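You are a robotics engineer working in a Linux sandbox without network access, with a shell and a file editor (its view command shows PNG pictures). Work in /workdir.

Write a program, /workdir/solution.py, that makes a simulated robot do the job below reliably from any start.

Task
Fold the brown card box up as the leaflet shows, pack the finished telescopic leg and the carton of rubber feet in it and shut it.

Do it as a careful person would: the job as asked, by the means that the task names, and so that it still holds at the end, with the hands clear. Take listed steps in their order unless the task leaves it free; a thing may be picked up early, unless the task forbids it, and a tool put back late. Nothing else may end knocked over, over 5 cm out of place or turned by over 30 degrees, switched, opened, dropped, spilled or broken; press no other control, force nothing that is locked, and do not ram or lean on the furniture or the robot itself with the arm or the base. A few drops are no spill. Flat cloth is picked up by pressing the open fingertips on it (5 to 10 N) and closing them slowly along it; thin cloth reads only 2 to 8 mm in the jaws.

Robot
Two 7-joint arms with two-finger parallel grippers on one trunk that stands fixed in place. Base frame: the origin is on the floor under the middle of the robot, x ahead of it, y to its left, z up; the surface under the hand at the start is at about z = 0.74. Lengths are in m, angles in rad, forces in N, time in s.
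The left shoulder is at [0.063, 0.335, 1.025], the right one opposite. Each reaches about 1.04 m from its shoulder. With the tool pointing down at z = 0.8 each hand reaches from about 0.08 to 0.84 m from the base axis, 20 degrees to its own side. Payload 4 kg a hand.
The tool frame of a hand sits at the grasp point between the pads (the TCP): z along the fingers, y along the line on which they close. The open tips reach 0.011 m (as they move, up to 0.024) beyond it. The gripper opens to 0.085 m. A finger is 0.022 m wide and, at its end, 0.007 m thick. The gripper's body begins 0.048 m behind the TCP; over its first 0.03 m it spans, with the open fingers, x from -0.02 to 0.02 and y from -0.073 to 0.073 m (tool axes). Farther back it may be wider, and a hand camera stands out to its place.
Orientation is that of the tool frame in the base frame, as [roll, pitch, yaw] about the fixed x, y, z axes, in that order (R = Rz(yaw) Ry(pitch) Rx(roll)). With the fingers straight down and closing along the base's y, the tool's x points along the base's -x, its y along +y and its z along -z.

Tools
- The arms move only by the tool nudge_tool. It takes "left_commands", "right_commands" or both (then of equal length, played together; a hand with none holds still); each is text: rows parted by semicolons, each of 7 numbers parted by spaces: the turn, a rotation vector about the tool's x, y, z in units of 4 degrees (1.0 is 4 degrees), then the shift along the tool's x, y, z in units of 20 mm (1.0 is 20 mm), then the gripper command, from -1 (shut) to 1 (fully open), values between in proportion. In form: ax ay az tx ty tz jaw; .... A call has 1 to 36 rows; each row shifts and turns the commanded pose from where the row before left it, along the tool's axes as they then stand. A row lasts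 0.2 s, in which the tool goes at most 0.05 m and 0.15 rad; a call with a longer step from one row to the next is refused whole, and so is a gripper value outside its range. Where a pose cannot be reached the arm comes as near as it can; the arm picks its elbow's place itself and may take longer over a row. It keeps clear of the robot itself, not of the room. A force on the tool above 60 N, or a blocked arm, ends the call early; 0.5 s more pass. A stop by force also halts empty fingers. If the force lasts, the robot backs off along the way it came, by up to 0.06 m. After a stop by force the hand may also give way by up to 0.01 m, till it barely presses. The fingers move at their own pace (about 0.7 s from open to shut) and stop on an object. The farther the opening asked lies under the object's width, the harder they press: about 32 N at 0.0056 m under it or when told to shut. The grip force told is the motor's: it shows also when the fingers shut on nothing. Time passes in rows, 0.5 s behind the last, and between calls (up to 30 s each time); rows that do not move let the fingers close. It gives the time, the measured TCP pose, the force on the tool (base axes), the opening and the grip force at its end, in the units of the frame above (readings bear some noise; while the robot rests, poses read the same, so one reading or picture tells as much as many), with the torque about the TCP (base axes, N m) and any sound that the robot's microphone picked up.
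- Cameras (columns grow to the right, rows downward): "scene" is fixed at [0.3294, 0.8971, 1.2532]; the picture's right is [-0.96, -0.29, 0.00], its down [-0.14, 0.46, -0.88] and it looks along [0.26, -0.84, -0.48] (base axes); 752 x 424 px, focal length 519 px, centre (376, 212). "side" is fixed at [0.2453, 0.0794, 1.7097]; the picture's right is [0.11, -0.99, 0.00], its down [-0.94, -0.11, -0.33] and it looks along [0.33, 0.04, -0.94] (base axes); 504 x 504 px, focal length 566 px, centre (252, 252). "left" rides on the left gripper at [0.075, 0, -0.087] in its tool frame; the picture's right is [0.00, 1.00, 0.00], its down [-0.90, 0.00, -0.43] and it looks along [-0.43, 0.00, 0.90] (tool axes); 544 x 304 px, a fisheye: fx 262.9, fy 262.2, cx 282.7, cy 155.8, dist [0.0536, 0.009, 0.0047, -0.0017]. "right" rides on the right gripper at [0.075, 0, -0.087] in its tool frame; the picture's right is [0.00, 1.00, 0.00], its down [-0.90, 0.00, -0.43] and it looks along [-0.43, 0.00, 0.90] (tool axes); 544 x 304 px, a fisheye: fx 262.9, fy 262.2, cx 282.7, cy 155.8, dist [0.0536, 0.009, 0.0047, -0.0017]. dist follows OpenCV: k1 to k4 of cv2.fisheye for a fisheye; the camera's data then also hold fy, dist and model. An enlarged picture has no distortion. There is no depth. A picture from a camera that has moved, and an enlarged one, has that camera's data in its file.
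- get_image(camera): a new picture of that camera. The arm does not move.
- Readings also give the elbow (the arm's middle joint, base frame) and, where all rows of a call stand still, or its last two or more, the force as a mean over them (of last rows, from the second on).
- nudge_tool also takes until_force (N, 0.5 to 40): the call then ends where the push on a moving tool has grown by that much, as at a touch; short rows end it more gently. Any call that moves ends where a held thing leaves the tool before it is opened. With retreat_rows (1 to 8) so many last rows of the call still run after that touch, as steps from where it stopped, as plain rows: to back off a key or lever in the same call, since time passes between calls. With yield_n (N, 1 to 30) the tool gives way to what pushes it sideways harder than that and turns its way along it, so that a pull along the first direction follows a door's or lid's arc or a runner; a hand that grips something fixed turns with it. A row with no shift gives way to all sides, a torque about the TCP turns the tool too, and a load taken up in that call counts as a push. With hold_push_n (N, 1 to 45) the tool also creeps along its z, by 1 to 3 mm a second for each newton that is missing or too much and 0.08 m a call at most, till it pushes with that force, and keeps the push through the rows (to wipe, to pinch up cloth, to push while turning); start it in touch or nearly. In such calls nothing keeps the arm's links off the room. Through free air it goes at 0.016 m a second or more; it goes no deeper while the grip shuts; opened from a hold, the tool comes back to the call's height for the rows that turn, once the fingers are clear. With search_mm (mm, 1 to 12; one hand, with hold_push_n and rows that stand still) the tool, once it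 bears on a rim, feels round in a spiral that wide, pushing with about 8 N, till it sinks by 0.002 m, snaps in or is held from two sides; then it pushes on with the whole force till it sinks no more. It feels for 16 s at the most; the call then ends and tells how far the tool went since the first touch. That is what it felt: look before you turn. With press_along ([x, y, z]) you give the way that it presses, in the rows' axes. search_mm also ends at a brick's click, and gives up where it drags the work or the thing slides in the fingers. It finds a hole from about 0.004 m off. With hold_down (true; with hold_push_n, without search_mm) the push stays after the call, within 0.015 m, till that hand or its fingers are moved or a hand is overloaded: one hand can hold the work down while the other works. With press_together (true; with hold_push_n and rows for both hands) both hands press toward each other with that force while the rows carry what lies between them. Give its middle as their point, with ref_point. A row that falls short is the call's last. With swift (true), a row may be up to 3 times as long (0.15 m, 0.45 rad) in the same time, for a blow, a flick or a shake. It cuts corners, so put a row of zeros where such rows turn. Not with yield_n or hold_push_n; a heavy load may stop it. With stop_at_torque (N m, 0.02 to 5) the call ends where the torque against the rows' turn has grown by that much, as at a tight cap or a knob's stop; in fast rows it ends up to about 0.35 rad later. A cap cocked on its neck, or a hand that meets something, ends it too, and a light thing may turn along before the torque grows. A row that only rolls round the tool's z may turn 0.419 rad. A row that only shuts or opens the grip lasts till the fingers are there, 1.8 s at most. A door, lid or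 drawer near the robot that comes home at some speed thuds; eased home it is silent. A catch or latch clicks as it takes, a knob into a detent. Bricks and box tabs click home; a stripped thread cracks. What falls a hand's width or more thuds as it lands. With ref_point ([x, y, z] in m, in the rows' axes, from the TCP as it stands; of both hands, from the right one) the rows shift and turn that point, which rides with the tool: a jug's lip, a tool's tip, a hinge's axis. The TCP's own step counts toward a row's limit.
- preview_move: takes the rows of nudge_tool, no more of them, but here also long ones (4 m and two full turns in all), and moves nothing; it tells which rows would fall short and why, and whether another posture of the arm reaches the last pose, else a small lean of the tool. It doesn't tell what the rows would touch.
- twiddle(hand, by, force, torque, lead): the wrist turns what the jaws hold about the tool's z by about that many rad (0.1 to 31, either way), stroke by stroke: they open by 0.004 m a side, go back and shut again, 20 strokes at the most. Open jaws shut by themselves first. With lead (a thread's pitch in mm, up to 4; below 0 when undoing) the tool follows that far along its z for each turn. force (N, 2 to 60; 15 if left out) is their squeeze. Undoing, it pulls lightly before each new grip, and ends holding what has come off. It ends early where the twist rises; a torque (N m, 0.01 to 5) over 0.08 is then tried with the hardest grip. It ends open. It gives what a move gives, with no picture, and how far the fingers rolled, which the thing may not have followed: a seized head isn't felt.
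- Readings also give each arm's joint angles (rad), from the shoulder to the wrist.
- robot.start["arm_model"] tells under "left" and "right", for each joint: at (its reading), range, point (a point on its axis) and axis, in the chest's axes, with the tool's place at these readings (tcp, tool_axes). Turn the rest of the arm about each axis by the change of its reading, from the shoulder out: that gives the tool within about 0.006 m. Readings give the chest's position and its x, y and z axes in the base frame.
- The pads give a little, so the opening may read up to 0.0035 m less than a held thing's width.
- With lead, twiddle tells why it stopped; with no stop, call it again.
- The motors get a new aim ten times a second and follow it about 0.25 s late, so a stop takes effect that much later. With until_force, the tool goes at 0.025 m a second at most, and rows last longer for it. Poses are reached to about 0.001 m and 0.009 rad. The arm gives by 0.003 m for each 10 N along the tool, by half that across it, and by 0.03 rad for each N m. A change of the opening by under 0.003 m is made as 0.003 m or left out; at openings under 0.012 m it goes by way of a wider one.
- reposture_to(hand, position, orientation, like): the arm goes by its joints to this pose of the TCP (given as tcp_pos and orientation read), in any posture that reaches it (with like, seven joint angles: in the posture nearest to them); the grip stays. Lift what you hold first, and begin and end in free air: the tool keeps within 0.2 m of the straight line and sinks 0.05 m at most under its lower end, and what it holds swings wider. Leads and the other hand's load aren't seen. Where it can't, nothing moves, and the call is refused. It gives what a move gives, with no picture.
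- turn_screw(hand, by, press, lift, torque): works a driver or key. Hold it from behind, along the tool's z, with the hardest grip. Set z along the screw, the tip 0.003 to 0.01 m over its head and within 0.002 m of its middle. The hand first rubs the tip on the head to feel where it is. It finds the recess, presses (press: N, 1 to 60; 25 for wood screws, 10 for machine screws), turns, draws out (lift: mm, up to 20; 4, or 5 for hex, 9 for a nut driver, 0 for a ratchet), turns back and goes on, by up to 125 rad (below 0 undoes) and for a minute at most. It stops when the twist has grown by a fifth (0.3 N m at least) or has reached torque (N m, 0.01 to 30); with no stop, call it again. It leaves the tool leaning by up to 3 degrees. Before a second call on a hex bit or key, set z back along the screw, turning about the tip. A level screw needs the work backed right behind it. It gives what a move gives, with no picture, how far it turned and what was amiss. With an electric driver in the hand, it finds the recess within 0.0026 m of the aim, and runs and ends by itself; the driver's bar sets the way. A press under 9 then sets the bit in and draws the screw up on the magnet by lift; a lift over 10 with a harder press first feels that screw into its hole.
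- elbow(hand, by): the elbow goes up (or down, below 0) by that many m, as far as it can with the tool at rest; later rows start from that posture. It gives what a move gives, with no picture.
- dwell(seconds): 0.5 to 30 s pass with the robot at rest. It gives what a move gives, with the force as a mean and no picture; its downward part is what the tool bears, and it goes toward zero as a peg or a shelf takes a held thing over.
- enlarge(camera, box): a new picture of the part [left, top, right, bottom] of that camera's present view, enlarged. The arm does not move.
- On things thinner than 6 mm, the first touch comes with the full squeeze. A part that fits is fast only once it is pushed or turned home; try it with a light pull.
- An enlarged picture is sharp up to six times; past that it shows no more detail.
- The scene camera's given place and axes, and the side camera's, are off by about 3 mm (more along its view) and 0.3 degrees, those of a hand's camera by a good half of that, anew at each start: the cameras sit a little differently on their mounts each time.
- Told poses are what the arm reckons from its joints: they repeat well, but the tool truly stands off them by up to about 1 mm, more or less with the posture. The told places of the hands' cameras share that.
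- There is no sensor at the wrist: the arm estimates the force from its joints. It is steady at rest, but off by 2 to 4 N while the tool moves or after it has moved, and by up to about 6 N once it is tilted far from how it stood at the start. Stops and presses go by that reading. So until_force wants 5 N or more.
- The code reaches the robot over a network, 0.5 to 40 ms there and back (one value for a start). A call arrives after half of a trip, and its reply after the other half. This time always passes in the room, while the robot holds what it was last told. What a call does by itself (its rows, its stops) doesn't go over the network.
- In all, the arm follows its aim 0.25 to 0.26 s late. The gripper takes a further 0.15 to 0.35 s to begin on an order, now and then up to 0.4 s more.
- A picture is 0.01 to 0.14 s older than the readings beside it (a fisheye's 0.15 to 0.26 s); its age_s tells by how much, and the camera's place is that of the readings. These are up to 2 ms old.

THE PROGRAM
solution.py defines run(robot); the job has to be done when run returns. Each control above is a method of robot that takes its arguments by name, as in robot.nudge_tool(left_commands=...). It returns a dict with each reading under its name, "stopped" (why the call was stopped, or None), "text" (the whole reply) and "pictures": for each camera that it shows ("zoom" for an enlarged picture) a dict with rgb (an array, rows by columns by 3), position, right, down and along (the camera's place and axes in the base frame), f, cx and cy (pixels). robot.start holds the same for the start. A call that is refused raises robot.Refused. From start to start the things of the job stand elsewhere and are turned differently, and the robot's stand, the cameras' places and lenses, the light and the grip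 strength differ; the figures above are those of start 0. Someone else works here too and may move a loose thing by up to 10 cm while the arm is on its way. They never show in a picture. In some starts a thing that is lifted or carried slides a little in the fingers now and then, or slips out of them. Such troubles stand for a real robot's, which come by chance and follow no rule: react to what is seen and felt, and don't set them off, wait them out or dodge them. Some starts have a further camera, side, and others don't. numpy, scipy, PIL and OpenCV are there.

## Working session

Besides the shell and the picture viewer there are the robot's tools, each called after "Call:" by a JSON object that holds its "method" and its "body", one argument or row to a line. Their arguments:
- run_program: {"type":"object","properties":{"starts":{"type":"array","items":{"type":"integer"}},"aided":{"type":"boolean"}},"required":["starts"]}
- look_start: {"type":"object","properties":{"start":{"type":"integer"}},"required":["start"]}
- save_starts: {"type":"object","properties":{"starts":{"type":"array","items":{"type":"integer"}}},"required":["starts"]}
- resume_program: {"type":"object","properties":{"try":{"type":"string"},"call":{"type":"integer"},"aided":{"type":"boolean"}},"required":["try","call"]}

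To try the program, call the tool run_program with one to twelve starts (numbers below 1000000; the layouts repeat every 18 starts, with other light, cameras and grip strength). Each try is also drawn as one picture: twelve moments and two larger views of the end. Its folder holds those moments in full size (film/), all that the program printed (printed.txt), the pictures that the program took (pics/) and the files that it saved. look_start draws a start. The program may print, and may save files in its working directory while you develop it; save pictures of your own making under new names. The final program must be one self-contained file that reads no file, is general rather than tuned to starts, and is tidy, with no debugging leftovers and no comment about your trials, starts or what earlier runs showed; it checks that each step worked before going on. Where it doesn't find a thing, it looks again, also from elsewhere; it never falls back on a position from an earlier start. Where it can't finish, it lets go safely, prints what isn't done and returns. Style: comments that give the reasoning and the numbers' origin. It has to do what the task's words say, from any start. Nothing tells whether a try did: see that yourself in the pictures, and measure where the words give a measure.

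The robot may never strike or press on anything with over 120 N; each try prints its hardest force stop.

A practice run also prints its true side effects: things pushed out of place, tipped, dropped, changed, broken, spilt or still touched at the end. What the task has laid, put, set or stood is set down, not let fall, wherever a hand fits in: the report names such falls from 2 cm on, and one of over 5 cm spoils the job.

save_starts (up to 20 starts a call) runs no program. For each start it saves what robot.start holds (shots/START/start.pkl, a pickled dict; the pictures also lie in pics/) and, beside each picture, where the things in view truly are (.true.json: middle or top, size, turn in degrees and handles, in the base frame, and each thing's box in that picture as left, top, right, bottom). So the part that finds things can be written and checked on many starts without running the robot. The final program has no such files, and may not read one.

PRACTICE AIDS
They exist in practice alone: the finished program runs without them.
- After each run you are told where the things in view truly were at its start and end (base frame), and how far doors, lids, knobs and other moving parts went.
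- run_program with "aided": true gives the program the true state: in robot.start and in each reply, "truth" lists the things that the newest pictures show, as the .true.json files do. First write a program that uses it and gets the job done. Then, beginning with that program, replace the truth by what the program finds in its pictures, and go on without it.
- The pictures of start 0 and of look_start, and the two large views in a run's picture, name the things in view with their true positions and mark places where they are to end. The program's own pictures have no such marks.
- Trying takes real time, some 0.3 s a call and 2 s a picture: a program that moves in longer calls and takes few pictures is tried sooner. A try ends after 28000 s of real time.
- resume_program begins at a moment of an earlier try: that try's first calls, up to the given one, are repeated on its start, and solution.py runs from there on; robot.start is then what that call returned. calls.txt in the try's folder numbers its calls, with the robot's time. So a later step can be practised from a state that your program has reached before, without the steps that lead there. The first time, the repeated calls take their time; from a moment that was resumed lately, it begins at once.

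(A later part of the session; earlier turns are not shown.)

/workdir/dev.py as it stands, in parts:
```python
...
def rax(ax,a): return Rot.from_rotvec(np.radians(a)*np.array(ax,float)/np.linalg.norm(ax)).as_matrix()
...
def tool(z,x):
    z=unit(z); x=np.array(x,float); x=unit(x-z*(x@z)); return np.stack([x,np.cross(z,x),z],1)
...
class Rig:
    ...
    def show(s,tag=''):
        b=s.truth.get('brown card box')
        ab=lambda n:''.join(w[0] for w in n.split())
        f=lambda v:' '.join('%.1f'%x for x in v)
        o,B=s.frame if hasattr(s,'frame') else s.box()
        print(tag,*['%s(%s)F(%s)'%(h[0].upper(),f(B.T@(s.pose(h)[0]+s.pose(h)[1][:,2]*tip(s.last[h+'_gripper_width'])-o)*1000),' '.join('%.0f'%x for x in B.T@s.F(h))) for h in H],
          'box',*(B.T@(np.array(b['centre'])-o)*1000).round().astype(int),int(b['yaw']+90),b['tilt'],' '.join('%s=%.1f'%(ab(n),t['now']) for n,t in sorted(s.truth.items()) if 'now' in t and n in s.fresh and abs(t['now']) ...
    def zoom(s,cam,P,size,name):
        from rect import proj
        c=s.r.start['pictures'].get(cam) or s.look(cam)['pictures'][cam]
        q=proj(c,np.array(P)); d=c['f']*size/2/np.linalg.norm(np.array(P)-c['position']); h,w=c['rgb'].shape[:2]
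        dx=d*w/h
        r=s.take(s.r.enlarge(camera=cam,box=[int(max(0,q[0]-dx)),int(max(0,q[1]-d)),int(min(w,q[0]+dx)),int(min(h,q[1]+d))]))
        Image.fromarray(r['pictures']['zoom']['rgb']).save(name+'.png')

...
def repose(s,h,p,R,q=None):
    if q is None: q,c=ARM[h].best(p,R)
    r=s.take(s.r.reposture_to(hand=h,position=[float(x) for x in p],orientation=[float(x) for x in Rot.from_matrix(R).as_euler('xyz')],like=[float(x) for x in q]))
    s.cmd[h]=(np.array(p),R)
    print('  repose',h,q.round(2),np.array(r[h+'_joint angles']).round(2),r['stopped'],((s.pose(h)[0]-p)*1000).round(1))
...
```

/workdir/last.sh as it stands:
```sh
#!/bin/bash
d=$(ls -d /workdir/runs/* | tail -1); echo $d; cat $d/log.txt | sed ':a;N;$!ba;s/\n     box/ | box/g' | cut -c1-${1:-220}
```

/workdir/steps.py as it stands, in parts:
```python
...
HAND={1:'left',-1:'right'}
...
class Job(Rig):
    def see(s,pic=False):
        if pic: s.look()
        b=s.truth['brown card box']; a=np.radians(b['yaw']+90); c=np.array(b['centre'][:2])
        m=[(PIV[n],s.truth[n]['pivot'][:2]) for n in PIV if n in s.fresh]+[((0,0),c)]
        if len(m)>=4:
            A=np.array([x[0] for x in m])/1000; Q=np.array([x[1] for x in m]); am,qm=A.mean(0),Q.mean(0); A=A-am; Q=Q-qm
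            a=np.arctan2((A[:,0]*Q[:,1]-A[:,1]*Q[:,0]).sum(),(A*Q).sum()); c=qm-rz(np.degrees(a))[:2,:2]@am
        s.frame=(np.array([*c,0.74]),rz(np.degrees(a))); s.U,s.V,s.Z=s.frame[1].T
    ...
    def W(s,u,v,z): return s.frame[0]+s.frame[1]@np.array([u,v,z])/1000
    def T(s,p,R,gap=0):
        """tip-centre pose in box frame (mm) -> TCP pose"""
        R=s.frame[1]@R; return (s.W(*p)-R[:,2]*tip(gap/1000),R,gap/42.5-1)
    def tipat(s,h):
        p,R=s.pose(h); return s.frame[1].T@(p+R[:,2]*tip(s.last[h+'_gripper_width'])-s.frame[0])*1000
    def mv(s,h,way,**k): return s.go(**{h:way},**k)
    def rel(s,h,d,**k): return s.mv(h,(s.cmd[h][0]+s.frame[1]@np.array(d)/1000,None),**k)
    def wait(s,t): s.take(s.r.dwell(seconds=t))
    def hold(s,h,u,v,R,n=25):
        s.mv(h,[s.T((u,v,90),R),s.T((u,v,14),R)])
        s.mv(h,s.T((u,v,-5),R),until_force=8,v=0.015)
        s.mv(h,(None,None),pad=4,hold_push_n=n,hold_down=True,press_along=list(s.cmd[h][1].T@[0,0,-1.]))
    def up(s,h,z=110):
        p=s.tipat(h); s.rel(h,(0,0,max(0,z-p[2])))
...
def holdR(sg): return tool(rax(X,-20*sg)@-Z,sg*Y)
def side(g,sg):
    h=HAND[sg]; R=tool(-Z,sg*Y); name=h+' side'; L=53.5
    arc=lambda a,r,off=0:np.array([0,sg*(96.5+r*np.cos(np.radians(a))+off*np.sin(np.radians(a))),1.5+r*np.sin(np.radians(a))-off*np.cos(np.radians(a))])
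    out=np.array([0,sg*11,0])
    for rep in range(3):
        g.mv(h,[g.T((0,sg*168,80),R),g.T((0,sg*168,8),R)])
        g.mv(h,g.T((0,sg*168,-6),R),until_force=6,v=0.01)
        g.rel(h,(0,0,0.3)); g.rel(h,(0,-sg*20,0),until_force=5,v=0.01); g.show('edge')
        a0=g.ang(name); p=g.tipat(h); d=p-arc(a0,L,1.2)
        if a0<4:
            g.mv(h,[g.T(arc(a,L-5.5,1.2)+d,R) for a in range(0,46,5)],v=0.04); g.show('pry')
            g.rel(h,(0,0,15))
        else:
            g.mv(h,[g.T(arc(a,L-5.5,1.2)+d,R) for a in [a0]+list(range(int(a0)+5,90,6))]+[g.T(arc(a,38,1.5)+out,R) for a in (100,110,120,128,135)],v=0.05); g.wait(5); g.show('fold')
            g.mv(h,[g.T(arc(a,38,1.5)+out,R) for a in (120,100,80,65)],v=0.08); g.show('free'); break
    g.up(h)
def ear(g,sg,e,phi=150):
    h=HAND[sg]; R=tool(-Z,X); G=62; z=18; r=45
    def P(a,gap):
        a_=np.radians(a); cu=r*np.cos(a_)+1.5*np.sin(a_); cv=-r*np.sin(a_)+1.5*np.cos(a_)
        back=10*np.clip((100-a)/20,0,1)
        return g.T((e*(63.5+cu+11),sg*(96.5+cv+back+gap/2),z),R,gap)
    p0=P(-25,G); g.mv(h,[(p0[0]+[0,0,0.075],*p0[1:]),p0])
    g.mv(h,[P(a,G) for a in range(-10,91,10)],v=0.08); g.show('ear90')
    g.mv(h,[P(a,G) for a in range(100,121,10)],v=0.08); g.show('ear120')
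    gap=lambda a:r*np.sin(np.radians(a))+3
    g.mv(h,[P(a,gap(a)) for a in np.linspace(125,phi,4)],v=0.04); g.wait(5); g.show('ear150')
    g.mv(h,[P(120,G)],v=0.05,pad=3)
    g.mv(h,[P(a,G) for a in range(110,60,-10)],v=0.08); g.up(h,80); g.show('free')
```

View /workdir/v1.png

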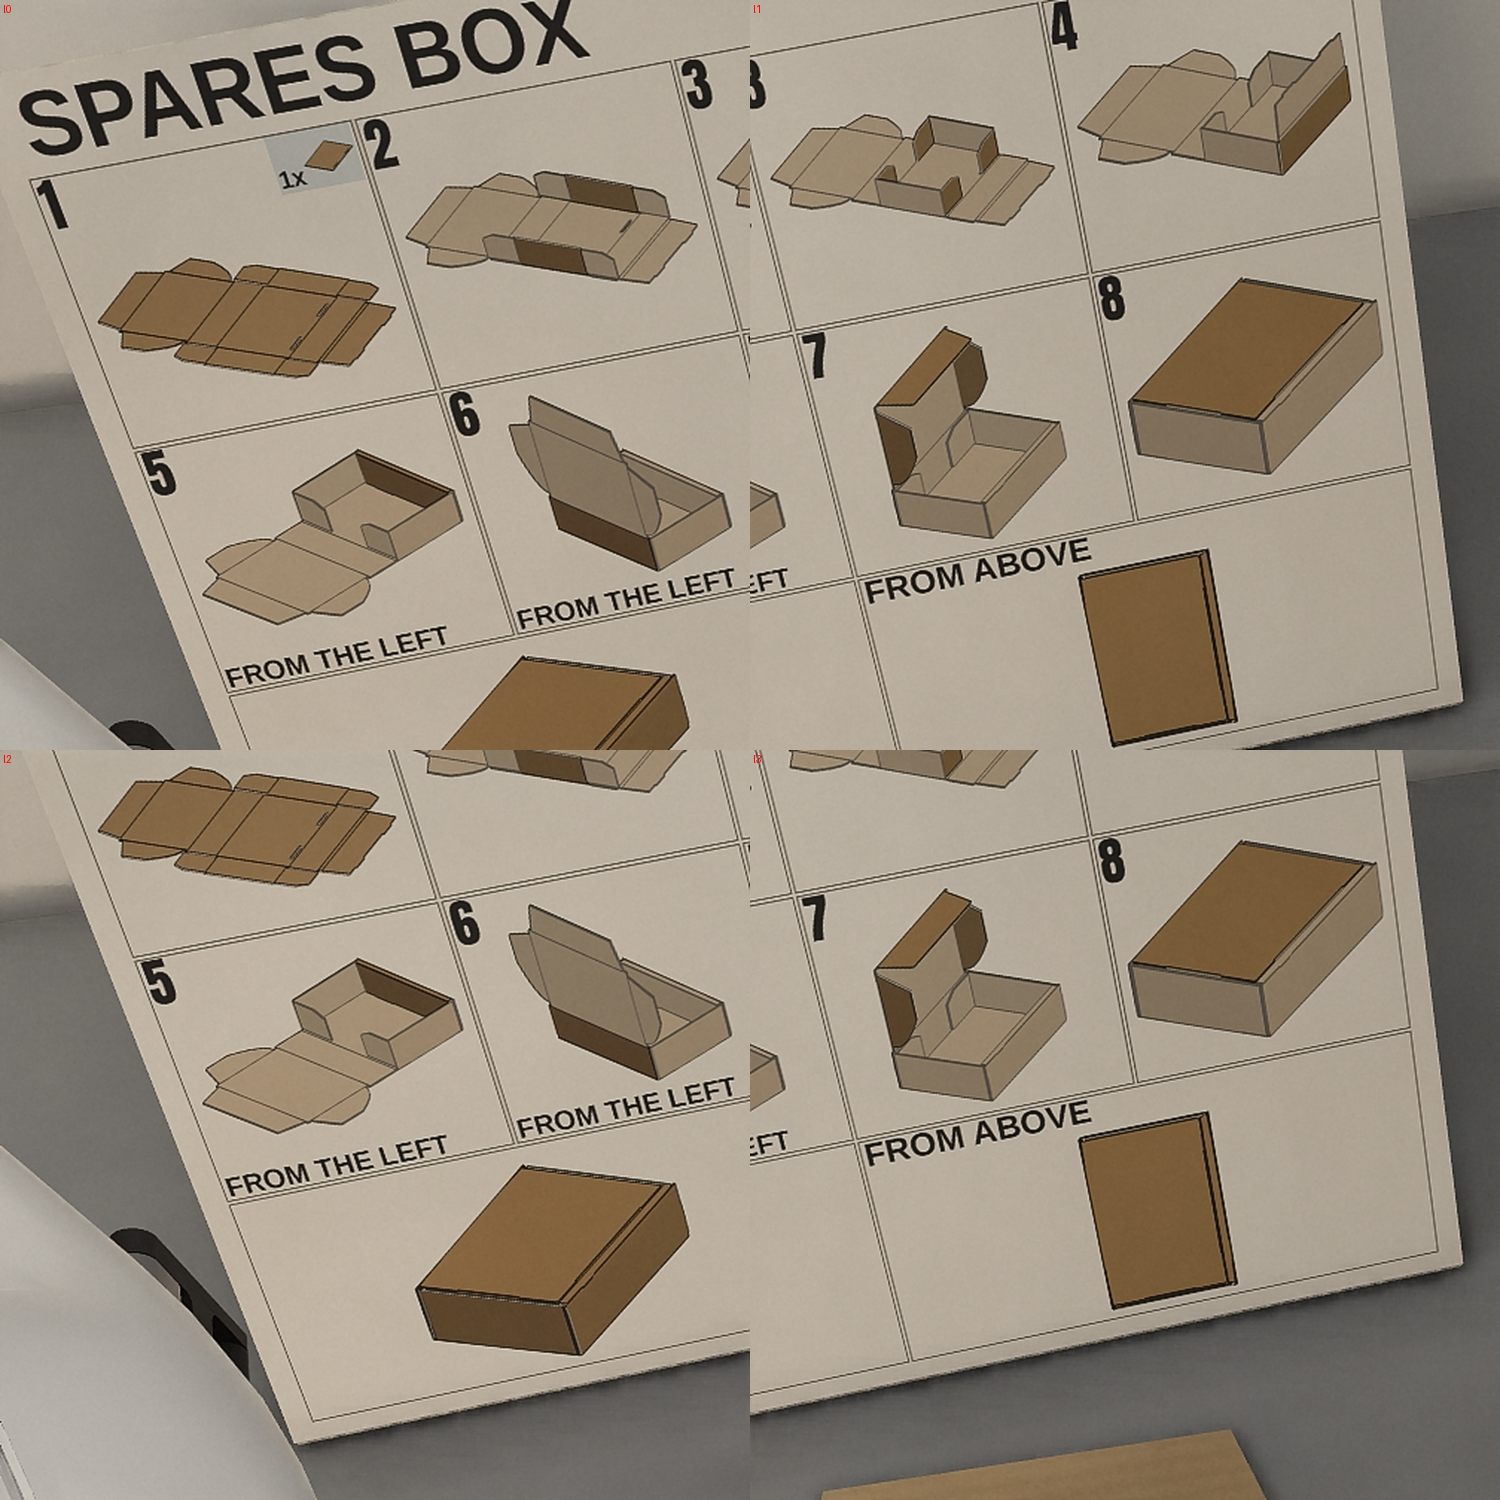

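```bash
cd /workdir; cat > solution.py <<'E'
import sys; sys.path.insert(0,'/workdir')
from steps import *
def run(robot):
    g=Job(robot); g.see(1); sg=-1
    h=HAND[sg]; R=tool(-Z,sg*Y); name=h+' side'; L=53.5
    arc=lambda a,r,off=0:np.array([0,sg*(96.5+r*np.cos(np.radians(a))+off*np.sin(np.radians(a))),1.5+r*np.sin(np.radians(a))-off*np.cos(np.radians(a))])
    g.show('edge'); p=g.tipat(h); d=p-arc(0,L,1.2)
    for i in (2,4,5.5,7):
        g.mv(h,g.T(arc(0,L-i,1.2)+d,R),v=0.02); g.show('push %s'%i)
    for a in (1,2,3,4,6,8,10,15,20,25,30,35,40,45,50,60):
        g.mv(h,g.T(arc(a,L-7,1.2)+d,R),v=0.02); g.show('a %s'%a)
E
```

```text
(no output)
```

Call:
{"method": "resume_program", "body": {
  "try": "012_start8",
  "call": 28,
  "aided": true
}}

```text
start 8: the program ran to its end; ended at 89 s after 21 calls; force stops 0; side effects: spares box is still touched; picture: runs/013_start8/film.png
truly, at the start (base frame, m): brown card box middle [0.463, 0.151, 0.741], turned -81.0 degrees; finished telescopic leg middle [0.431, -0.073, 0.76], turned 3.0 degrees; brown card box inside top [0.465, 0.151, 0.743], turned -81.0 degrees; carton of rubber feet middle [0.43, -0.136, 0.76], turned 3.0 degrees; brown card box left back ear middle [0.535, 0.287, 0.741], turned to 0.0 degrees (shut 90.0, open 0.0); brown card box left side middle [0.444, 0.273, 0.741], turned to 0.0 degrees (shut 90.0, open 0.0); order board middle [0.439, -0.105, 0.752], turned -87.0 degrees; brown card box left lid wing middle [0.628, 0.289, 0.741], turned to 0.0 degrees (shut 90.0, open 0.0); brown card box left front ear middle [0.353, 0.258, 0.741], turned to -0.0 degrees (shut 90.0, open 0.0); brown card box back wall middle [0.555, 0.165, 0.741], turned to -0.0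 degrees (shut 90.0, open 0.0); brown card box right side middle [0.482, 0.029, 0.741], turned to 0.0 degrees (shut 90.0, open 0.0); brown card box lid middle [0.642, 0.179, 0.741], turned to -0.0 degrees (shut 90.0, open 0.0); brown card box right back ear middle [0.573, 0.043, 0.741], turned to 0.0 degrees (shut 90.0, open 0.0); brown card box right front ear middle [0.39, 0.015, 0.741], turned to -0.0 degrees (shut 90.0, open 0.0); brown card box front wall middle [0.371, 0.137, 0.741], turned to -0.0 degrees (shut 90.0, open 0.0); brown card box lid flap middle [0.724, 0.191, 0.741], turned to 0.0 degrees (shut 90.0, open 0.0)
truly, at the end (base frame, m): brown card box middle [0.465, 0.153, 0.741], turned -81.0 degrees; finished telescopic leg middle [0.431, -0.073, 0.76], turned 3.0 degrees; brown card box inside top [0.467, 0.153, 0.743], turned -81.0 degrees; carton of rubber feet middle [0.43, -0.136, 0.76], turned 3.0 degrees; brown card box left side middle [0.449, 0.254, 0.767], turned to 77.5 degrees (shut 90.0, open 0.0); brown card box right side middle [0.484, 0.031, 0.743], turned to 3.9 degrees (shut 90.0, open 0.0); brown card box left front ear middle [0.358, 0.239, 0.767], turned to -0.0 degrees (shut 90.0, open 0.0); brown card box left back ear middle [0.541, 0.268, 0.767], turned to -0.1 degrees (shut 90.0, open 0.0); brown card box front wall middle [0.373, 0.138, 0.742], turned to 0.0 degrees (shut 90.0, open 0.0); brown card box back wall middle [0.557, 0.167, 0.741], turned to 0.1 degrees (shut 90.0, open 0.0); brown card box right front ear middle [0.392, 0.017, 0.743], turned to 0.0 degrees (shut 90.0, open 0.0); brown card box right back ear middle [0.575, 0.045, 0.743], turned to 0.1 degrees (shut 90.0, open 0.0); brown card box wall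 top middle [0.343, 0.134, 0.742], turned to -0.0 degrees (shut 90.0, open 0.0); order board middle [0.439, -0.105, 0.752], turned -87.0 degrees; brown card box inner wall middle [0.314, 0.129, 0.742], turned to -0.0 degrees (shut 90.0, open 0.0); brown card box lid middle [0.644, 0.181, 0.742], turned to -0.0 degrees (shut 90.0, open 0.0)
truly, parts that move: brown card box left back ear turns from 90 (shut) to 0 (open) degrees: 0 at the start, -0.1 to 0 on the way, -0.1 at the end; brown card box left side turns from 90 (shut) to 0 (open) degrees: 0 at the start, 0 to 134.1 on the way, 77.5 at the end; brown card box left lid wing turns from 90 (shut) to 0 (open) degrees: 0 at the start, 0 to 0 on the way, -0 at the end; brown card box left front ear turns from 90 (shut) to 0 (open) degrees: -0 at the start, -0 to -0 on the way, -0 at the end; brown card box back wall turns from 90 (shut) to 0 (open) degrees: -0 at the start, -0 to 0.1 on the way, 0.1 at the end; brown card box right side turns from 90 (shut) to 0 (open) degrees: 0 at the start, 0 to 19.6 on the way, 3.9 at the end; brown card box lid turns from 90 (shut) to 0 (open) degrees: -0 at the start, -0 to -0 on the way, -0 at the end; brown card box right back ear turns from 90 (shut) to 0 (open) degrees: 0 at the start, 0 to 0.1 on the way, 0.1 at the end
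```

```bash
cd /workdir; ./last.sh
```

```text
/workdir/runs/013_start8
edge L(0.0 44.7 6.3)F(-6 3 24) R(-0.3 -160.7 0.2)F(-0 -2 -2) box 0 0 1 9 0 ls=77.5
push 2 L(0.0 44.7 6.3)F(-6 3 24) R(0.3 -160.6 -0.2)F(-1 -4 -1) box 0 0 1 9 0 ls=77.5
push 4 L(0.0 44.7 6.3)F(-6 4 24) R(0.3 -160.5 -0.2)F(-1 -7 -0) box 0 0 1 9 0 ls=77.5
push 5.5 L(0.1 44.7 6.3)F(-6 3 24) R(0.3 -160.5 -0.2)F(-0 -8 -0) box 0 0 1 9 0 ls=77.5
push 7 L(0.1 44.7 6.3)F(-6 4 24) R(0.3 -160.5 -0.2)F(-1 -10 -0) box 1 0 1 9 0 ls=77.5
a 1 L(0.1 44.8 6.3)F(-6 4 24) R(0.3 -160.4 -0.1)F(-0 -10 -2) box 1 0 1 9 0 ls=77.5
a 2 L(0.1 44.8 6.3)F(-6 4 24) R(0.4 -160.4 -0.1)F(-0 -10 -2) box 1 0 1 9 0 ls=77.5
a 3 L(0.1 44.8 6.3)F(-6 4 24) R(0.7 -160.2 0.7)F(-0 -9 -2) box 1 0 1 9 0 ls=77.5 rs=0.9
a 4 L(0.3 44.9 6.3)F(-6 4 24) R(0.6 -160.1 1.3)F(0 -10 -2) box 1 0 1 9 0 ls=77.5 rs=1.6
a 6 L(0.3 44.9 6.3)F(-6 4 24) R(0.9 -160.3 2.9)F(0 -9 -2) box 1 1 1 9 0 ls=77.5 rs=3.3
a 8 L(0.3 44.9 6.3)F(-6 4 24) R(0.6 -160.1 4.2)F(-0 -9 -2) box 1 1 1 9 0 ls=77.5 rs=4.8
a 10 L(0.3 45.0 6.3)F(-6 4 24) R(0.9 -159.8 6.2)F(-0 -9 -2) box 1 1 1 9 0 ls=77.5 rs=6.9
a 15 L(0.3 45.0 6.3)F(-6 4 24) R(0.7 -159.2 10.1)F(0 -9 -2) box 1 1 1 9 0 ls=77.5 rs=11.2
a 20 L(0.4 44.9 6.3)F(-6 4 24) R(0.7 -158.2 13.7)F(1 -9 -3) box 1 1 1 9 0 ls=77.5 rs=15.2
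a 25 L(0.4 45.0 6.3)F(-6 4 24) R(0.8 -157.3 18.0)F(-0 -9 -2) box 1 1 1 9 0 ls=77.5 rs=19.6
a 30 L(0.4 45.0 6.3)F(-5 4 24) R(0.5 -148.3 23.0)F(1 -1 -1) box 1 1 1 9 0 ls=77.5 rs=3.9
a 35 L(0.4 45.0 6.3)F(-5 4 24) R(-0.1 -145.5 26.4)F(1 -2 -1) box 1 1 1 9 0 ls=77.5 rs=3.9
a 40 L(0.4 45.0 6.3)F(-6 4 25) R(0.4 -143.9 30.5)F(1 -1 -0) box 1 1 1 9 0 ls=77.5 rs=3.9
a 45 L(0.5 45.0 6.3)F(-5 4 24) R(0.1 -141.3 33.6)F(0 -1 -0) box 1 1 1 9 0 ls=77.5 rs=3.9
a 50 L(0.5 45.0 6.3)F(-5 4 24) R(0.0 -138.2 35.9)F(1 -1 -0) box 1 1 1 9 0 ls=77.5 rs=3.9
a 60 L(0.5 45.0 6.3)F(-5 3 24) R(0.2 -131.3 41.1)F(-1 -0 -1) box 1 1 1 9 0 ls=77.5 rs=3.9
```

```bash
cd /workdir
python3 - <<'E'
import re
s=open('/workdir/steps.py').read()
a=s.index('def side(g,sg):'); b=s.index('def ear(')
s=s[:a]+'''def c(a): return np.cos(np.radians(a))
def sn(a): return np.sin(np.radians(a))
def pry(g,h,R,hinge,out,L,a0,angles,press=7,half=11):
    """closed finger beside the edge; returns path function"""
    hinge=np.array(hinge,float); out=np.array(out,float)
    arc=lambda a,r,off=0:hinge+out*(r*c(a)+off*sn(a))+Z*(r*sn(a)-off*c(a))
    p=hinge+out*(L+half+7); p[2]=0
    z=g.tipat(h)[2]
    g.mv(h,[g.T(p+Z*max(z,25),R),g.T(p+Z*7,R)])
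    g.mv(h,g.T(p-Z*6,R),until_force=6,v=0.01)
    g.rel(h,(0,0,0.3)); g.rel(h,-out*20,until_force=5,v=0.01); g.show('edge')
    d=g.tipat(h)-arc(a0,L,1.5)
    P=lambda a:g.T(arc(a,L-press,1.5)+d,R)
    g.mv(h,P(a0),v=0.02)
    g.mv(h,[P(a) for a in angles],v=0.025); g.show('pry')
    return arc
def side(g,sg):
    h=HAND[sg]; R=tool(-Z,sg*Y); name=h+' side'; L=53.5
    out=np.array([0,sg*11,0])
    g.mv(h,g.T((0,sg*168,80),R))
    pry(g,h,R,(0,sg*96.5,1.5),sg*Y,L,0,(4,8,12,16,20,24,28),press=8); g.rel(h,(0,sg*12,3)); g.show('set')
    arc=pry(g,h,R,(0,sg*96.5,1.5),sg*Y,L,5,range(10,61,5),press=6)
    g.mv(h,[g.T(arc(a,r,1.5)+out,R) for a,r in ((70,44),(80,40),(90,38),(100,38),(110,38),(120,38),(128,38),(135,38))],v=0.05); g.wait(5); g.show('fold')
    g.mv(h,[g.T(arc(a,38,1.5)+out,R) for a in (120,100,80,65)],v=0.08); g.show('free')
    g.up(h)
'''+s[b:]
open('/workdir/steps.py','w').write(s)
E
cat > solution.py <<'E'
import sys; sys.path.insert(0,'/workdir')
from steps import *
def run(robot):
    g=Job(robot); g.see()
    g.repose('left',*g.T((0,168,180),tool(-Z,Y))[:2]); g.repose('right',*g.T((0,-60,180),holdR(-1))[:2])
    g.hold('right',0,-45,holdR(-1)); g.see(); side(g,1)
    g.mv('right',[g.T((0,-45,90),holdR(-1)),g.T((0,-168,90),tool(-Z,-Y))])
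    g.hold('left',0,45,holdR(1)); g.see(1); side(g,-1)
    for e in (-1,1): g.see(); ear(g,-1,e)
    g.mv('left',[g.T((0,45,90),holdR(1)),g.T((0,150,100),tool(-Z,X))])
    g.hold('right',0,-30,holdR(-1))
    for e in (-1,1): g.see(); ear(g,1,e)
    g.see(1); g.zoom('scene',g.W(0,0,30),0.25,'b'); g.show('end')
E
```

```text
(no output)
```

Call:
{"method": "run_program", "body": {
  "starts": [8],
  "aided": true
}}

```text
start 8: the program ran to its end; ended at 184 s after 84 calls; force stops 0; side effects: spares box is still touched; picture: runs/014_start8/film.png
truly, at the start (base frame, m): brown card box middle [0.463, 0.151, 0.741], turned -81.0 degrees; finished telescopic leg middle [0.431, -0.073, 0.76], turned 3.0 degrees; brown card box inside top [0.465, 0.151, 0.743], turned -81.0 degrees; carton of rubber feet middle [0.43, -0.136, 0.76], turned 3.0 degrees; brown card box left back ear middle [0.535, 0.287, 0.741], turned to 0.0 degrees (shut 90.0, open 0.0); brown card box left side middle [0.444, 0.273, 0.741], turned to 0.0 degrees (shut 90.0, open 0.0); order board middle [0.439, -0.105, 0.752], turned -87.0 degrees; brown card box left lid wing middle [0.628, 0.289, 0.741], turned to 0.0 degrees (shut 90.0, open 0.0); brown card box left front ear middle [0.353, 0.258, 0.741], turned to -0.0 degrees (shut 90.0, open 0.0); brown card box back wall middle [0.555, 0.165, 0.741], turned to -0.0 degrees (shut 90.0, open 0.0); brown card box right side middle [0.482, 0.029, 0.741], turned to 0.0 degrees (shut 90.0, open 0.0); brown card box lid middle [0.642, 0.179, 0.741], turned to -0.0 degrees (shut 90.0, open 0.0); brown card box right back ear middle [0.573, 0.043, 0.741], turned to 0.0 degrees (shut 90.0, open 0.0); brown card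 box right front ear middle [0.39, 0.015, 0.741], turned to -0.0 degrees (shut 90.0, open 0.0); brown card box front wall middle [0.371, 0.137, 0.741], turned to -0.0 degrees (shut 90.0, open 0.0); brown card box lid flap middle [0.724, 0.191, 0.741], turned to 0.0 degrees (shut 90.0, open 0.0)
truly, at the end (base frame, m): brown card box middle [0.469, 0.154, 0.741], turned -81.0 degrees; finished telescopic leg middle [0.431, -0.075, 0.76], turned 4.0 degrees; brown card box inside top [0.471, 0.155, 0.743], turned -81.0 degrees; carton of rubber feet middle [0.43, -0.136, 0.76], turned 3.0 degrees; brown card box right side middle [0.486, 0.053, 0.767], turned to 77.3 degrees (shut 90.0, open 0.0); brown card box left back ear middle [0.521, 0.237, 0.774], turned to 87.5 degrees (shut 90.0, open 0.0); brown card box right back ear middle [0.545, 0.092, 0.774], turned to 87.4 degrees (shut 90.0, open 0.0); brown card box right front ear middle [0.417, 0.071, 0.774], turned to 87.7 degrees (shut 90.0, open 0.0); brown card box back wall middle [0.561, 0.169, 0.741], turned to 0.1 degrees (shut 90.0, open 0.0); brown card box front wall middle [0.377, 0.139, 0.742], turned to 0.0 degrees (shut 90.0, open 0.0); brown card box left side middle [0.453, 0.255, 0.768], turned to 77.8 degrees (shut 90.0, open 0.0); brown card box left front ear middle [0.393, 0.216, 0.774], turned to 86.4 degrees (shut 90.0, open 0.0); brown card box wall top middle [0.348, 0.135, 0.742], turned to -0.0 degrees (shut 90.0, open 0.0); brown card box left lid wing middle [0.633, 0.294, 0.742], turned to 0.0 degrees (shut 90.0, open 0.0); brown card box inner wall middle [0.319, 0.13, 0.742], turned to -0.0 degrees (shut 90.0, open 0.0); brown card box lid middle [0.648, 0.183, 0.742], turned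 to -0.1 degrees (shut 90.0, open 0.0)
truly, parts that move: brown card box left back ear turns from 90 (shut) to 0 (open) degrees: 0 at the start, -0.1 to 150.1 on the way, 87.5 at the end; brown card box left side turns from 90 (shut) to 0 (open) degrees: 0 at the start, 0 to 133.9 on the way, 77.8 at the end; brown card box left lid wing turns from 90 (shut) to 0 (open) degrees: 0 at the start, 0 to 0 on the way, 0 at the end; brown card box left front ear turns from 90 (shut) to 0 (open) degrees: -0 at the start, -0 to 148.4 on the way, 86.4 at the end; brown card box back wall turns from 90 (shut) to 0 (open) degrees: -0 at the start, -0 to 0.1 on the way, 0.1 at the end; brown card box right side turns from 90 (shut) to 0 (open) degrees: 0 at the start, 0 to 133.2 on the way, 77.3 at the end; brown card box lid turns from 90 (shut) to 0 (open) degrees: -0 at the start, -0.1 to -0 on the way, -0.1 at the end; brown card box right back ear turns from 90 (shut) to 0 (open) degrees: 0 at the start, 0 to 150.1 on the way, 87.4 at the end
```

```bash
cd /workdir; ./last.sh | grep -v STOP; tail -3 runs/014_start8/calls.txt
```

```text
/workdir/runs/014_start8
  repose left [ 0.08  0.28  0.06  1.88 -0.02  0.98 -1.73] [ 0.06  0.28  0.05  1.88 -0.02  0.98 -1.73] None [-0.2  0.   0.3]
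  repose right [ 0.57  0.63 -0.09  1.39 -0.3   0.99 -1.9 ] [ 0.59  0.62 -0.05  1.39 -0.33  0.99 -1.88] None [-0.6  0.3  0.7]
edge L(-0.8 160.3 0.2)F(1 1 0) R(0.4 -45.1 6.0)F(-8 -5 25) box 0 0 1 9 0 
pry L(-0.5 155.3 21.6)F(1 14 2) R(1.0 -45.7 5.9)F(-7 -6 25) box 0 -1 1 9 0 ls=23.7
set L(0.5 159.6 24.0)F(0 -2 0) R(1.1 -45.7 5.9)F(-7 -6 24) box 0 0 1 9 0 ls=5.3
edge L(1.1 159.6 0.4)F(-0 1 1) R(1.2 -45.5 5.9)F(-7 -6 24) box 1 0 1 9 0 ls=5.4
pry L(1.2 133.2 37.6)F(1 3 0) R(1.6 -45.6 5.8)F(-7 -6 24) box 1 0 1 9 0 ls=61.6
fold L(0.1 82.0 29.4)F(2 2 2) R(1.7 -45.5 5.8)F(-7 -5 24) box 1 0 1 9 0 ls=133.7
free L(0.1 125.2 34.8)F(1 -0 -1) R(1.7 -45.5 5.8)F(-7 -6 24) box 1 0 1 9 0 ls=77.3
edge L(0.0 45.8 6.1)F(-5 3 24) R(-0.5 -160.6 0.1)F(-1 -0 -1) box 0 0 1 9 0 ls=77.2
pry L(0.2 46.1 6.1)F(-5 3 23) R(0.4 -156.0 21.2)F(-0 -11 -0) box 0 0 1 9 0 ls=77.2 rs=23.6
set L(0.2 46.1 6.1)F(-5 3 24) R(-0.4 -159.9 24.0)F(-1 -0 -0) box 0 0 1 9 0 ls=77.2 rs=5.1
edge L(0.3 46.1 6.1)F(-5 3 24) R(0.3 -160.2 0.2)F(1 -3 -0) box 0 0 1 9 0 ls=77.2 rs=5.5
pry L(0.4 46.2 6.1)F(-5 3 24) R(0.9 -134.5 37.8)F(1 -5 0) box 0 0 1 9 0 ls=77.2 rs=60.4
fold L(0.4 46.2 5.9)F(-4 3 24) R(-0.2 -82.0 30.2)F(1 -3 2) box 1 0 1 9 0 ls=77.2 rs=133.2
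free L(0.4 46.2 5.9)F(-4 3 24) R(-0.5 -125.1 35.7)F(0 -1 -1) box 1 0 1 9 0 ls=77.2 rs=77.0
ear90 L(0.2 45.9 5.9)F(-5 3 26) R(-75.9 -87.5 18.4)F(-1 -1 -0) box 0 0 1 9 0 ls=77.2 rfe=90.1 rs=87.5
ear120 L(0.3 45.9 5.9)F(-4 3 26) R(-54.4 -87.5 18.2)F(-1 1 0) box 0 0 1 9 0 ls=77.2 rfe=117.3 rs=83.2
ear150 L(0.7 45.9 6.1)F(-3 3 25) R(-37.4 -86.3 17.4)F(-1 -2 -2) box 1 0 1 9 0 ls=77.2 rfe=150.0 rs=89.8
free L(0.7 45.8 6.1)F(-4 3 25) R(-91.6 -95.9 80.0)F(-1 -0 -0) box 1 0 1 9 0 ls=77.2 rfe=87.8 rs=77.3
ear90 L(-0.1 45.9 6.1)F(-3 2 25) R(76.1 -88.1 18.3)F(1 -1 -1) box 0 0 1 9 0 ls=77.2 rbe=89.2 rfe=87.8 rs=88.2
ear120 L(-0.1 45.9 6.1)F(-3 2 26) R(52.9 -88.2 17.3)F(0 1 -1) box 0 0 1 9 0 ls=77.2 rbe=118.7 rfe=87.8 rs=83.3
ear150 L(-0.1 45.9 6.1)F(-3 2 25) R(36.7 -86.0 17.6)F(0 -1 -2) box 0 0 1 9 0 ls=77.2 rbe=150.0 rfe=87.8 rs=89.3
free L(-0.1 45.8 6.1)F(-3 2 24) R(91.1 -96.9 79.7)F(-0 -0 -1) box 0 0 1 9 0 ls=77.2 rbe=87.4 rfe=87.8 rs=77.3
ear90 L(-75.4 87.4 18.4)F(-1 1 0) R(0.4 -30.4 5.9)F(-8 -3 25) box 0 0 1 9 0 lfe=89.6 ls=88.2 rbe=87.4 rfe=87.8 rs=77.3
ear120 L(-52.9 88.0 17.9)F(-1 -0 0) R(0.5 -30.3 5.9)F(-8 -3 25) box 1 0 1 9 0 lfe=118.3 ls=84.1 rbe=87.4 rfe=87.8 rs=77.3
ear150 L(-35.8 85.6 18.0)F(-2 1 1) R(1.2 -29.9 6.0)F(-7 -3 24) box 2 1 1 9 0 lfe=148.3 ls=89.2 rbe=87.4 rfe=87.8 rs=77.3
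free L(-90.9 95.8 79.5)F(0 -1 -2) R(1.4 -29.7 6.0)F(-7 -3 25) box 2 1 1 9 0 lfe=86.4 ls=77.5 rbe=87.4 rfe=87.8 rs=77.3
ear90 L(76.6 87.7 17.7)F(2 1 1) R(0.4 -30.1 6.0)F(-7 -3 24) box 0 0 1 9 0 lbe=89.4 lfe=86.4 ls=87.1 rbe=87.4 rfe=87.8 rs=77.3
ear120 L(53.5 88.2 17.8)F(0 -0 1) R(0.5 -30.0 6.0)F(-7 -2 24) box 0 0 1 9 0 lbe=119.4 lfe=86.4 ls=82.9 rbe=87.4 rfe=87.8 rs=77.3
ear150 L(36.8 86.0 17.2)F(1 -0 -1) R(0.7 -29.9 6.0)F(-7 -2 24) box 0 0 1 9 0 lbe=150.1 lfe=86.4 ls=88.8 rbe=87.4 rfe=87.8 rs=77.3
free L(91.0 95.9 80.9)F(2 -0 -1) R(0.8 -29.8 6.0)F(-6 -2 24) box 0 0 1 9 0 lbe=87.5 lfe=86.4 ls=77.8 rbe=87.4 rfe=87.7 rs=77.3
end L(90.3 95.5 80.9)F(2 -0 -1) R(0.1 -30.3 6.0)F(-6 -2 24) box 0 0 1 9 0 lbe=87.5 lfe=86.4 ls=77.8 rbe=87.4 rfe=87.7 rs=77.3
82 184.0 s nudge_tool
83 184.1 s get_image
84 184.1 s enlarge
```

```bash
cd /workdir; cat > solution.py <<'E'
import sys; sys.path.insert(0,'/workdir')
from steps import *
def run(robot):
    g=Job(robot); g.see(1)
    R=tool(-Z,-Y); h='right'
    g.mv('right',[g.T((0,-30,90),holdR(-1)),g.T((-150,-40,110),R),g.T((-192,0,100),R)])
    HR=tool(rax(Y,20)@-Z,X)
    g.hold('left',25,15,HR); g.see(1)
    arc=pry(g,h,R,(-66.5,0,1.5),-X,111,0,(2,4,6,8,10),press=8,half=7)
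    for a in range(14,60,4):
        g.mv(h,g.T(arc(a,111-8,1.5)+[-7,0,0],R),v=0.03); g.show('a%d'%a)
    g.zoom('scene',g.W(-60,0,40),0.25,'a')
E
```

```text
(no output)
```

Call:
{"method": "resume_program", "body": {
  "try": "014_start8",
  "call": 82,
  "aided": true
}}

```text
start 8: the program ran to its end; ended at 213 s after 26 calls; force stops 0; side effects: spares box is still touched; picture: runs/015_start8/film.png
truly, at the start (base frame, m): brown card box middle [0.463, 0.151, 0.741], turned -81.0 degrees; finished telescopic leg middle [0.431, -0.073, 0.76], turned 3.0 degrees; brown card box inside top [0.465, 0.151, 0.743], turned -81.0 degrees; carton of rubber feet middle [0.43, -0.136, 0.76], turned 3.0 degrees; brown card box left back ear middle [0.535, 0.287, 0.741], turned to 0.0 degrees (shut 90.0, open 0.0); brown card box left side middle [0.444, 0.273, 0.741], turned to 0.0 degrees (shut 90.0, open 0.0); order board middle [0.439, -0.105, 0.752], turned -87.0 degrees; brown card box left lid wing middle [0.628, 0.289, 0.741], turned to 0.0 degrees (shut 90.0, open 0.0); brown card box left front ear middle [0.353, 0.258, 0.741], turned to -0.0 degrees (shut 90.0, open 0.0); brown card box back wall middle [0.555, 0.165, 0.741], turned to -0.0 degrees (shut 90.0, open 0.0); brown card box right side middle [0.482, 0.029, 0.741], turned to 0.0 degrees (shut 90.0, open 0.0); brown card box lid middle [0.642, 0.179, 0.741], turned to -0.0 degrees (shut 90.0, open 0.0); brown card box right back ear middle [0.573, 0.043, 0.741], turned to 0.0 degrees (shut 90.0, open 0.0); brown card box right front ear middle [0.39, 0.015, 0.741], turned to -0.0 degrees (shut 90.0, open 0.0); brown card box front wall middle [0.371, 0.137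, 0.741], turned to -0.0 degrees (shut 90.0, open 0.0); brown card box lid flap middle [0.724, 0.191, 0.741], turned to 0.0 degrees (shut 90.0, open 0.0)
truly, at the end (base frame, m): brown card box middle [0.471, 0.154, 0.741], turned -81.0 degrees; finished telescopic leg middle [0.431, -0.075, 0.76], turned 4.0 degrees; brown card box inside top [0.473, 0.154, 0.743], turned -81.0 degrees; carton of rubber feet middle [0.43, -0.136, 0.76], turned 3.0 degrees; brown card box left back ear middle [0.523, 0.237, 0.774], turned to 87.5 degrees (shut 90.0, open 0.0); brown card box back wall middle [0.563, 0.169, 0.741], turned to 0.1 degrees (shut 90.0, open 0.0); brown card box left side middle [0.455, 0.255, 0.768], turned to 77.8 degrees (shut 90.0, open 0.0); brown card box right back ear middle [0.546, 0.091, 0.774], turned to 87.4 degrees (shut 90.0, open 0.0); brown card box wall top middle [0.349, 0.134, 0.742], turned to -0.0 degrees (shut 90.0, open 0.0); brown card box inner wall middle [0.32, 0.13, 0.742], turned to 0.0 degrees (shut 90.0, open 0.0); brown card box left front ear middle [0.395, 0.216, 0.774], turned to 86.4 degrees (shut 90.0, open 0.0); brown card box front wall middle [0.379, 0.139, 0.742], turned to -0.0 degrees (shut 90.0, open 0.0); brown card box right side middle [0.487, 0.053, 0.767], turned to 77.2 degrees (shut 90.0, open 0.0); brown card box right front ear middle [0.419, 0.071, 0.774], turned to 87.7 degrees (shut 90.0, open 0.0); brown card box lid middle [0.65, 0.183, 0.742], turned to -0.1 degrees (shut 90.0, open 0.0); brown card box left lid wing middle [0.635, 0.293, 0.742], turned to 0.0 degrees (shut 90.0, open 0.0)
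truly, parts that move: brown card box left back ear turns from 90 (shut) to 0 (open) degrees: 0 at the start, -0.1 to 150.1 on the way, 87.5 at the end; brown card box left side turns from 90 (shut) to 0 (open) degrees: 0 at the start, 0 to 133.9 on the way, 77.8 at the end; brown card box left lid wing turns from 90 (shut) to 0 (open) degrees: 0 at the start, 0 to 0 on the way, 0 at the end; brown card box left front ear turns from 90 (shut) to 0 (open) degrees: -0 at the start, -0 to 148.4 on the way, 86.4 at the end; brown card box back wall turns from 90 (shut) to 0 (open) degrees: -0 at the start, -0 to 0.1 on the way, 0.1 at the end; brown card box right side turns from 90 (shut) to 0 (open) degrees: 0 at the start, 0 to 133.2 on the way, 77.2 at the end; brown card box lid turns from 90 (shut) to 0 (open) degrees: -0 at the start, -0.1 to -0 on the way, -0.1 at the end; brown card box right back ear turns from 90 (shut) to 0 (open) degrees: 0 at the start, 0 to 150.1 on the way, 87.4 at the end
```

```bash
cd /workdir; ./last.sh | grep -v STOP
```

```text
/workdir/runs/015_start8
edge L(26.7 14.9 5.8)F(-3 3 23) R(-182.5 0.1 0.0)F(-0 -1 -1) box 2 0 1 9 0 lbe=87.5 lfe=86.4 ls=77.8 rbe=87.4 rfe=87.7 rs=77.2
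pry L(26.7 14.9 5.9)F(-4 3 25) R(-172.9 -0.2 17.9)F(-1 -0 -0) box 2 0 1 9 0 lbe=87.5 lfe=86.4 ls=77.8 rbe=87.4 rfe=87.7 rs=77.2
a14 L(26.8 14.9 5.9)F(-4 3 25) R(-174.1 -0.0 24.4)F(-1 -1 -1) box 2 0 1 9 0 lbe=87.5 lfe=86.4 ls=77.8 rbe=87.4 rfe=87.7 rs=77.2
a18 L(26.8 14.9 5.9)F(-4 3 25) R(-171.6 -0.2 32.2)F(-1 -2 -0) box 2 0 1 9 0 lbe=87.5 lfe=86.4 ls=77.8 rbe=87.4 rfe=87.7 rs=77.2
a22 L(26.8 14.9 5.9)F(-3 3 25) R(-169.7 0.3 38.8)F(-2 -1 -0) box 2 0 1 9 0 lbe=87.5 lfe=86.4 ls=77.8 rbe=87.4 rfe=87.7 rs=77.2
a26 L(26.8 14.9 5.9)F(-4 3 25) R(-167.1 -0.1 45.3)F(-1 0 -1) box 2 0 1 9 0 lbe=87.5 lfe=86.4 ls=77.8 rbe=87.4 rfe=87.7 rs=77.2
a30 L(26.8 14.8 5.9)F(-4 3 25) R(-163.9 0.4 52.3)F(0 -0 -1) box 2 0 1 9 0 lbe=87.5 lfe=86.4 ls=77.8 rbe=87.4 rfe=87.7 rs=77.2
a34 L(26.8 14.8 5.9)F(-3 3 25) R(-159.5 0.3 58.2)F(-0 -0 -1) box 2 0 1 9 0 lbe=87.5 lfe=86.4 ls=77.8 rbe=87.4 rfe=87.7 rs=77.2
a38 L(26.9 14.8 5.9)F(-3 3 25) R(-156.1 0.2 63.0)F(-2 -1 -1) box 2 0 1 9 0 lbe=87.5 lfe=86.4 ls=77.8 rbe=87.4 rfe=87.7 rs=77.2
a42 L(26.9 14.8 5.9)F(-3 3 25) R(-150.8 0.6 68.8)F(-0 -0 -2) box 2 0 1 9 0 lbe=87.5 lfe=86.4 ls=77.8 rbe=87.4 rfe=87.7 rs=77.2
a46 L(26.9 14.8 5.9)F(-3 3 25) R(-146.0 0.1 73.8)F(0 0 -1) box 2 0 1 9 0 lbe=87.5 lfe=86.4 ls=77.8 rbe=87.4 rfe=87.7 rs=77.2
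a50 L(26.9 14.8 5.8)F(-3 3 25) R(-140.6 0.3 78.6)F(-1 0 -0) box 2 0 1 9 0 lbe=87.5 lfe=86.4 ls=77.8 rbe=87.4 rfe=87.7 rs=77.2
a54 L(26.9 14.8 5.8)F(-3 3 25) R(-134.4 -0.2 83.4)F(0 0 -1) box 2 0 1 9 0 lbe=87.5 lfe=86.4 ls=77.8 rbe=87.4 rfe=87.7 rs=77.2
a58 L(26.9 14.8 5.8)F(-3 3 25) R(-129.3 0.2 87.1)F(-1 0 -1) box 2 0 1 9 0 lbe=87.5 lfe=86.4 ls=77.8 rbe=87.4 rfe=87.7 rs=77.2
```

```bash
cd /workdir; cat runs/015_start8/calls.txt | sed -n 83,97p; sed -i "s/abs(t\['now'\])>0.5)/abs(t['now'])>0.5 and not any(k in n for k in getattr(s,'mute',())))/" dev.py; cat > solution.py <<'E'
import sys; sys.path.insert(0,'/workdir')
from steps import *
def run(robot):
    g=Job(robot); g.see(1); g.mute=('ear','side')
    h='right'
    for R,half in ((tool(-Z,-Y),7),(tool(-Z,X),11)):
        hinge=np.array((-66.5,0,1.5)); out=-X; L=111
        arc=lambda a,r,off=0:hinge+out*(r*c(a)+off*sn(a))+Z*(r*sn(a)-off*c(a))
        p=hinge+out*(L+half+7); p[2]=0
        g.mv(h,[g.T(p+Z*25,R),g.T(p+Z*7,R)])
        g.mv(h,g.T(p-Z*6,R),until_force=6,v=0.01); g.show('table')
        g.rel(h,(0,0,0.3)); g.rel(h,-out*20,until_force=5,v=0.01); g.show('edge')
        d=g.tipat(h)-arc(0,L,1.5)
        for i in (2,4,6,8):
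            g.mv(h,g.T(arc(0,L-i,1.5)+d,R),v=0.02); g.show('push %s'%i)
        for a in (1,2,3,4,6,8,10,14,18,22,26,30,35,40):
            g.mv(h,g.T(arc(a,L-8,1.5)+d,R),v=0.02); g.show('a %s'%a)
            if a==2: g.zoom('scene',g.W(-180,0,10),0.08,'a%d'%half)
        g.rel(h,(-30,0,20))
E
```

```text
83 184.1 s get_image
84 186.8 s nudge_tool
85 189.5 s nudge_tool
86 191.1 s nudge_tool
87 192.6 s nudge_tool
88 192.6 s get_image
89 193.9 s nudge_tool
90 195.9 s nudge_tool
91 196.6 s nudge_tool
92 198.7 s nudge_tool
93 199.7 s nudge_tool
94 201.2 s nudge_tool
95 202.1 s nudge_tool
96 203.0 s nudge_tool
97 203.9 s nudge_tool
```

Call:
{"method": "resume_program", "body": {
  "try": "015_start8",
  "call": 88,
  "aided": true
}}

```text
start 8: the program ran to its end; ended at 240 s after 51 calls; force stops 0; side effects: spares box is still touched; picture: runs/016_start8/film.png
truly, at the start (base frame, m): brown card box middle [0.463, 0.151, 0.741], turned -81.0 degrees; finished telescopic leg middle [0.431, -0.073, 0.76], turned 3.0 degrees; brown card box inside top [0.465, 0.151, 0.743], turned -81.0 degrees; carton of rubber feet middle [0.43, -0.136, 0.76], turned 3.0 degrees; brown card box left back ear middle [0.535, 0.287, 0.741], turned to 0.0 degrees (shut 90.0, open 0.0); brown card box left side middle [0.444, 0.273, 0.741], turned to 0.0 degrees (shut 90.0, open 0.0); order board middle [0.439, -0.105, 0.752], turned -87.0 degrees; brown card box left lid wing middle [0.628, 0.289, 0.741], turned to 0.0 degrees (shut 90.0, open 0.0); brown card box left front ear middle [0.353, 0.258, 0.741], turned to -0.0 degrees (shut 90.0, open 0.0); brown card box back wall middle [0.555, 0.165, 0.741], turned to -0.0 degrees (shut 90.0, open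 0.0); brown card box right side middle [0.482, 0.029, 0.741], turned to 0.0 degrees (shut 90.0, open 0.0); brown card box lid middle [0.642, 0.179, 0.741], turned to -0.0 degrees (shut 90.0, open 0.0); brown card box right back ear middle [0.573, 0.043, 0.741], turned to 0.0 degrees (shut 90.0, open 0.0); brown card box right front ear middle [0.39, 0.015, 0.741], turned to -0.0 degrees (shut 90.0, open 0.0); brown card box front wall middle [0.371, 0.137, 0.741], turned to -0.0 degrees (shut 90.0, open 0.0); brown card box lid flap middle [0.724, 0.191, 0.741], turned to 0.0 degrees (shut 90.0, open 0.0)
truly, at the end (base frame, m): brown card box middle [0.474, 0.154, 0.741], turned -81.0 degrees; finished telescopic leg middle [0.431, -0.075, 0.76], turned 4.0 degrees; brown card box inside top [0.476, 0.155, 0.743], turned -81.0 degrees; carton of rubber feet middle [0.43, -0.136, 0.76], turned 3.0 degrees; brown card box left back ear middle [0.527, 0.237, 0.774], turned to 87.5 degrees (shut 90.0, open 0.0); brown card box back wall middle [0.567, 0.169, 0.741], turned to 0.2 degrees (shut 90.0, open 0.0); brown card box left side middle [0.459, 0.255, 0.768], turned to 77.7 degrees (shut 90.0, open 0.0); brown card box right back ear middle [0.55, 0.091, 0.774], turned to 87.3 degrees (shut 90.0, open 0.0); brown card box left front ear middle [0.399, 0.217, 0.774], turned to 86.3 degrees (shut 90.0, open 0.0); brown card box inner wall middle [0.324, 0.131, 0.742], turned to -0.1 degrees (shut 90.0, open 0.0); brown card box right side middle [0.49, 0.053, 0.767], turned to 77.2 degrees (shut 90.0, open 0.0); brown card box wall top middle [0.353, 0.135, 0.742], turned to -0.2 degrees (shut 90.0, open 0.0); brown card box front wall middle [0.382, 0.14, 0.742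], turned to 0.5 degrees (shut 90.0, open 0.0); brown card box right front ear middle [0.422, 0.071, 0.774], turned to 87.7 degrees (shut 90.0, open 0.0); brown card box lid middle [0.654, 0.182, 0.742], turned to -0.1 degrees (shut 90.0, open 0.0); brown card box left lid wing middle [0.639, 0.293, 0.742], turned to 0.0 degrees (shut 90.0, open 0.0)
truly, parts that move: brown card box left back ear turns from 90 (shut) to 0 (open) degrees: 0 at the start, 0 to 87.5 on the way, 87.5 at the end; brown card box left side turns from 90 (shut) to 0 (open) degrees: 0 at the start, 0 to 77.8 on the way, 77.7 at the end; brown card box left lid wing turns from 90 (shut) to 0 (open) degrees: 0 at the start, 0 to 0 on the way, 0 at the end; brown card box left front ear turns from 90 (shut) to 0 (open) degrees: -0 at the start, -0 to 86.4 on the way, 86.3 at the end; brown card box back wall turns from 90 (shut) to 0 (open) degrees: -0 at the start, -0 to 0.2 on the way, 0.2 at the end; brown card box right side turns from 90 (shut) to 0 (open) degrees: 0 at the start, 0 to 77.3 on the way, 77.2 at the end; brown card box lid turns from 90 (shut) to 0 (open) degrees: -0 at the start, -0.1 to -0 on the way, -0.1 at the end; brown card box right back ear turns from 90 (shut) to 0 (open) degrees: 0 at the start, 0 to 87.4 on the way, 87.3 at the end
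```

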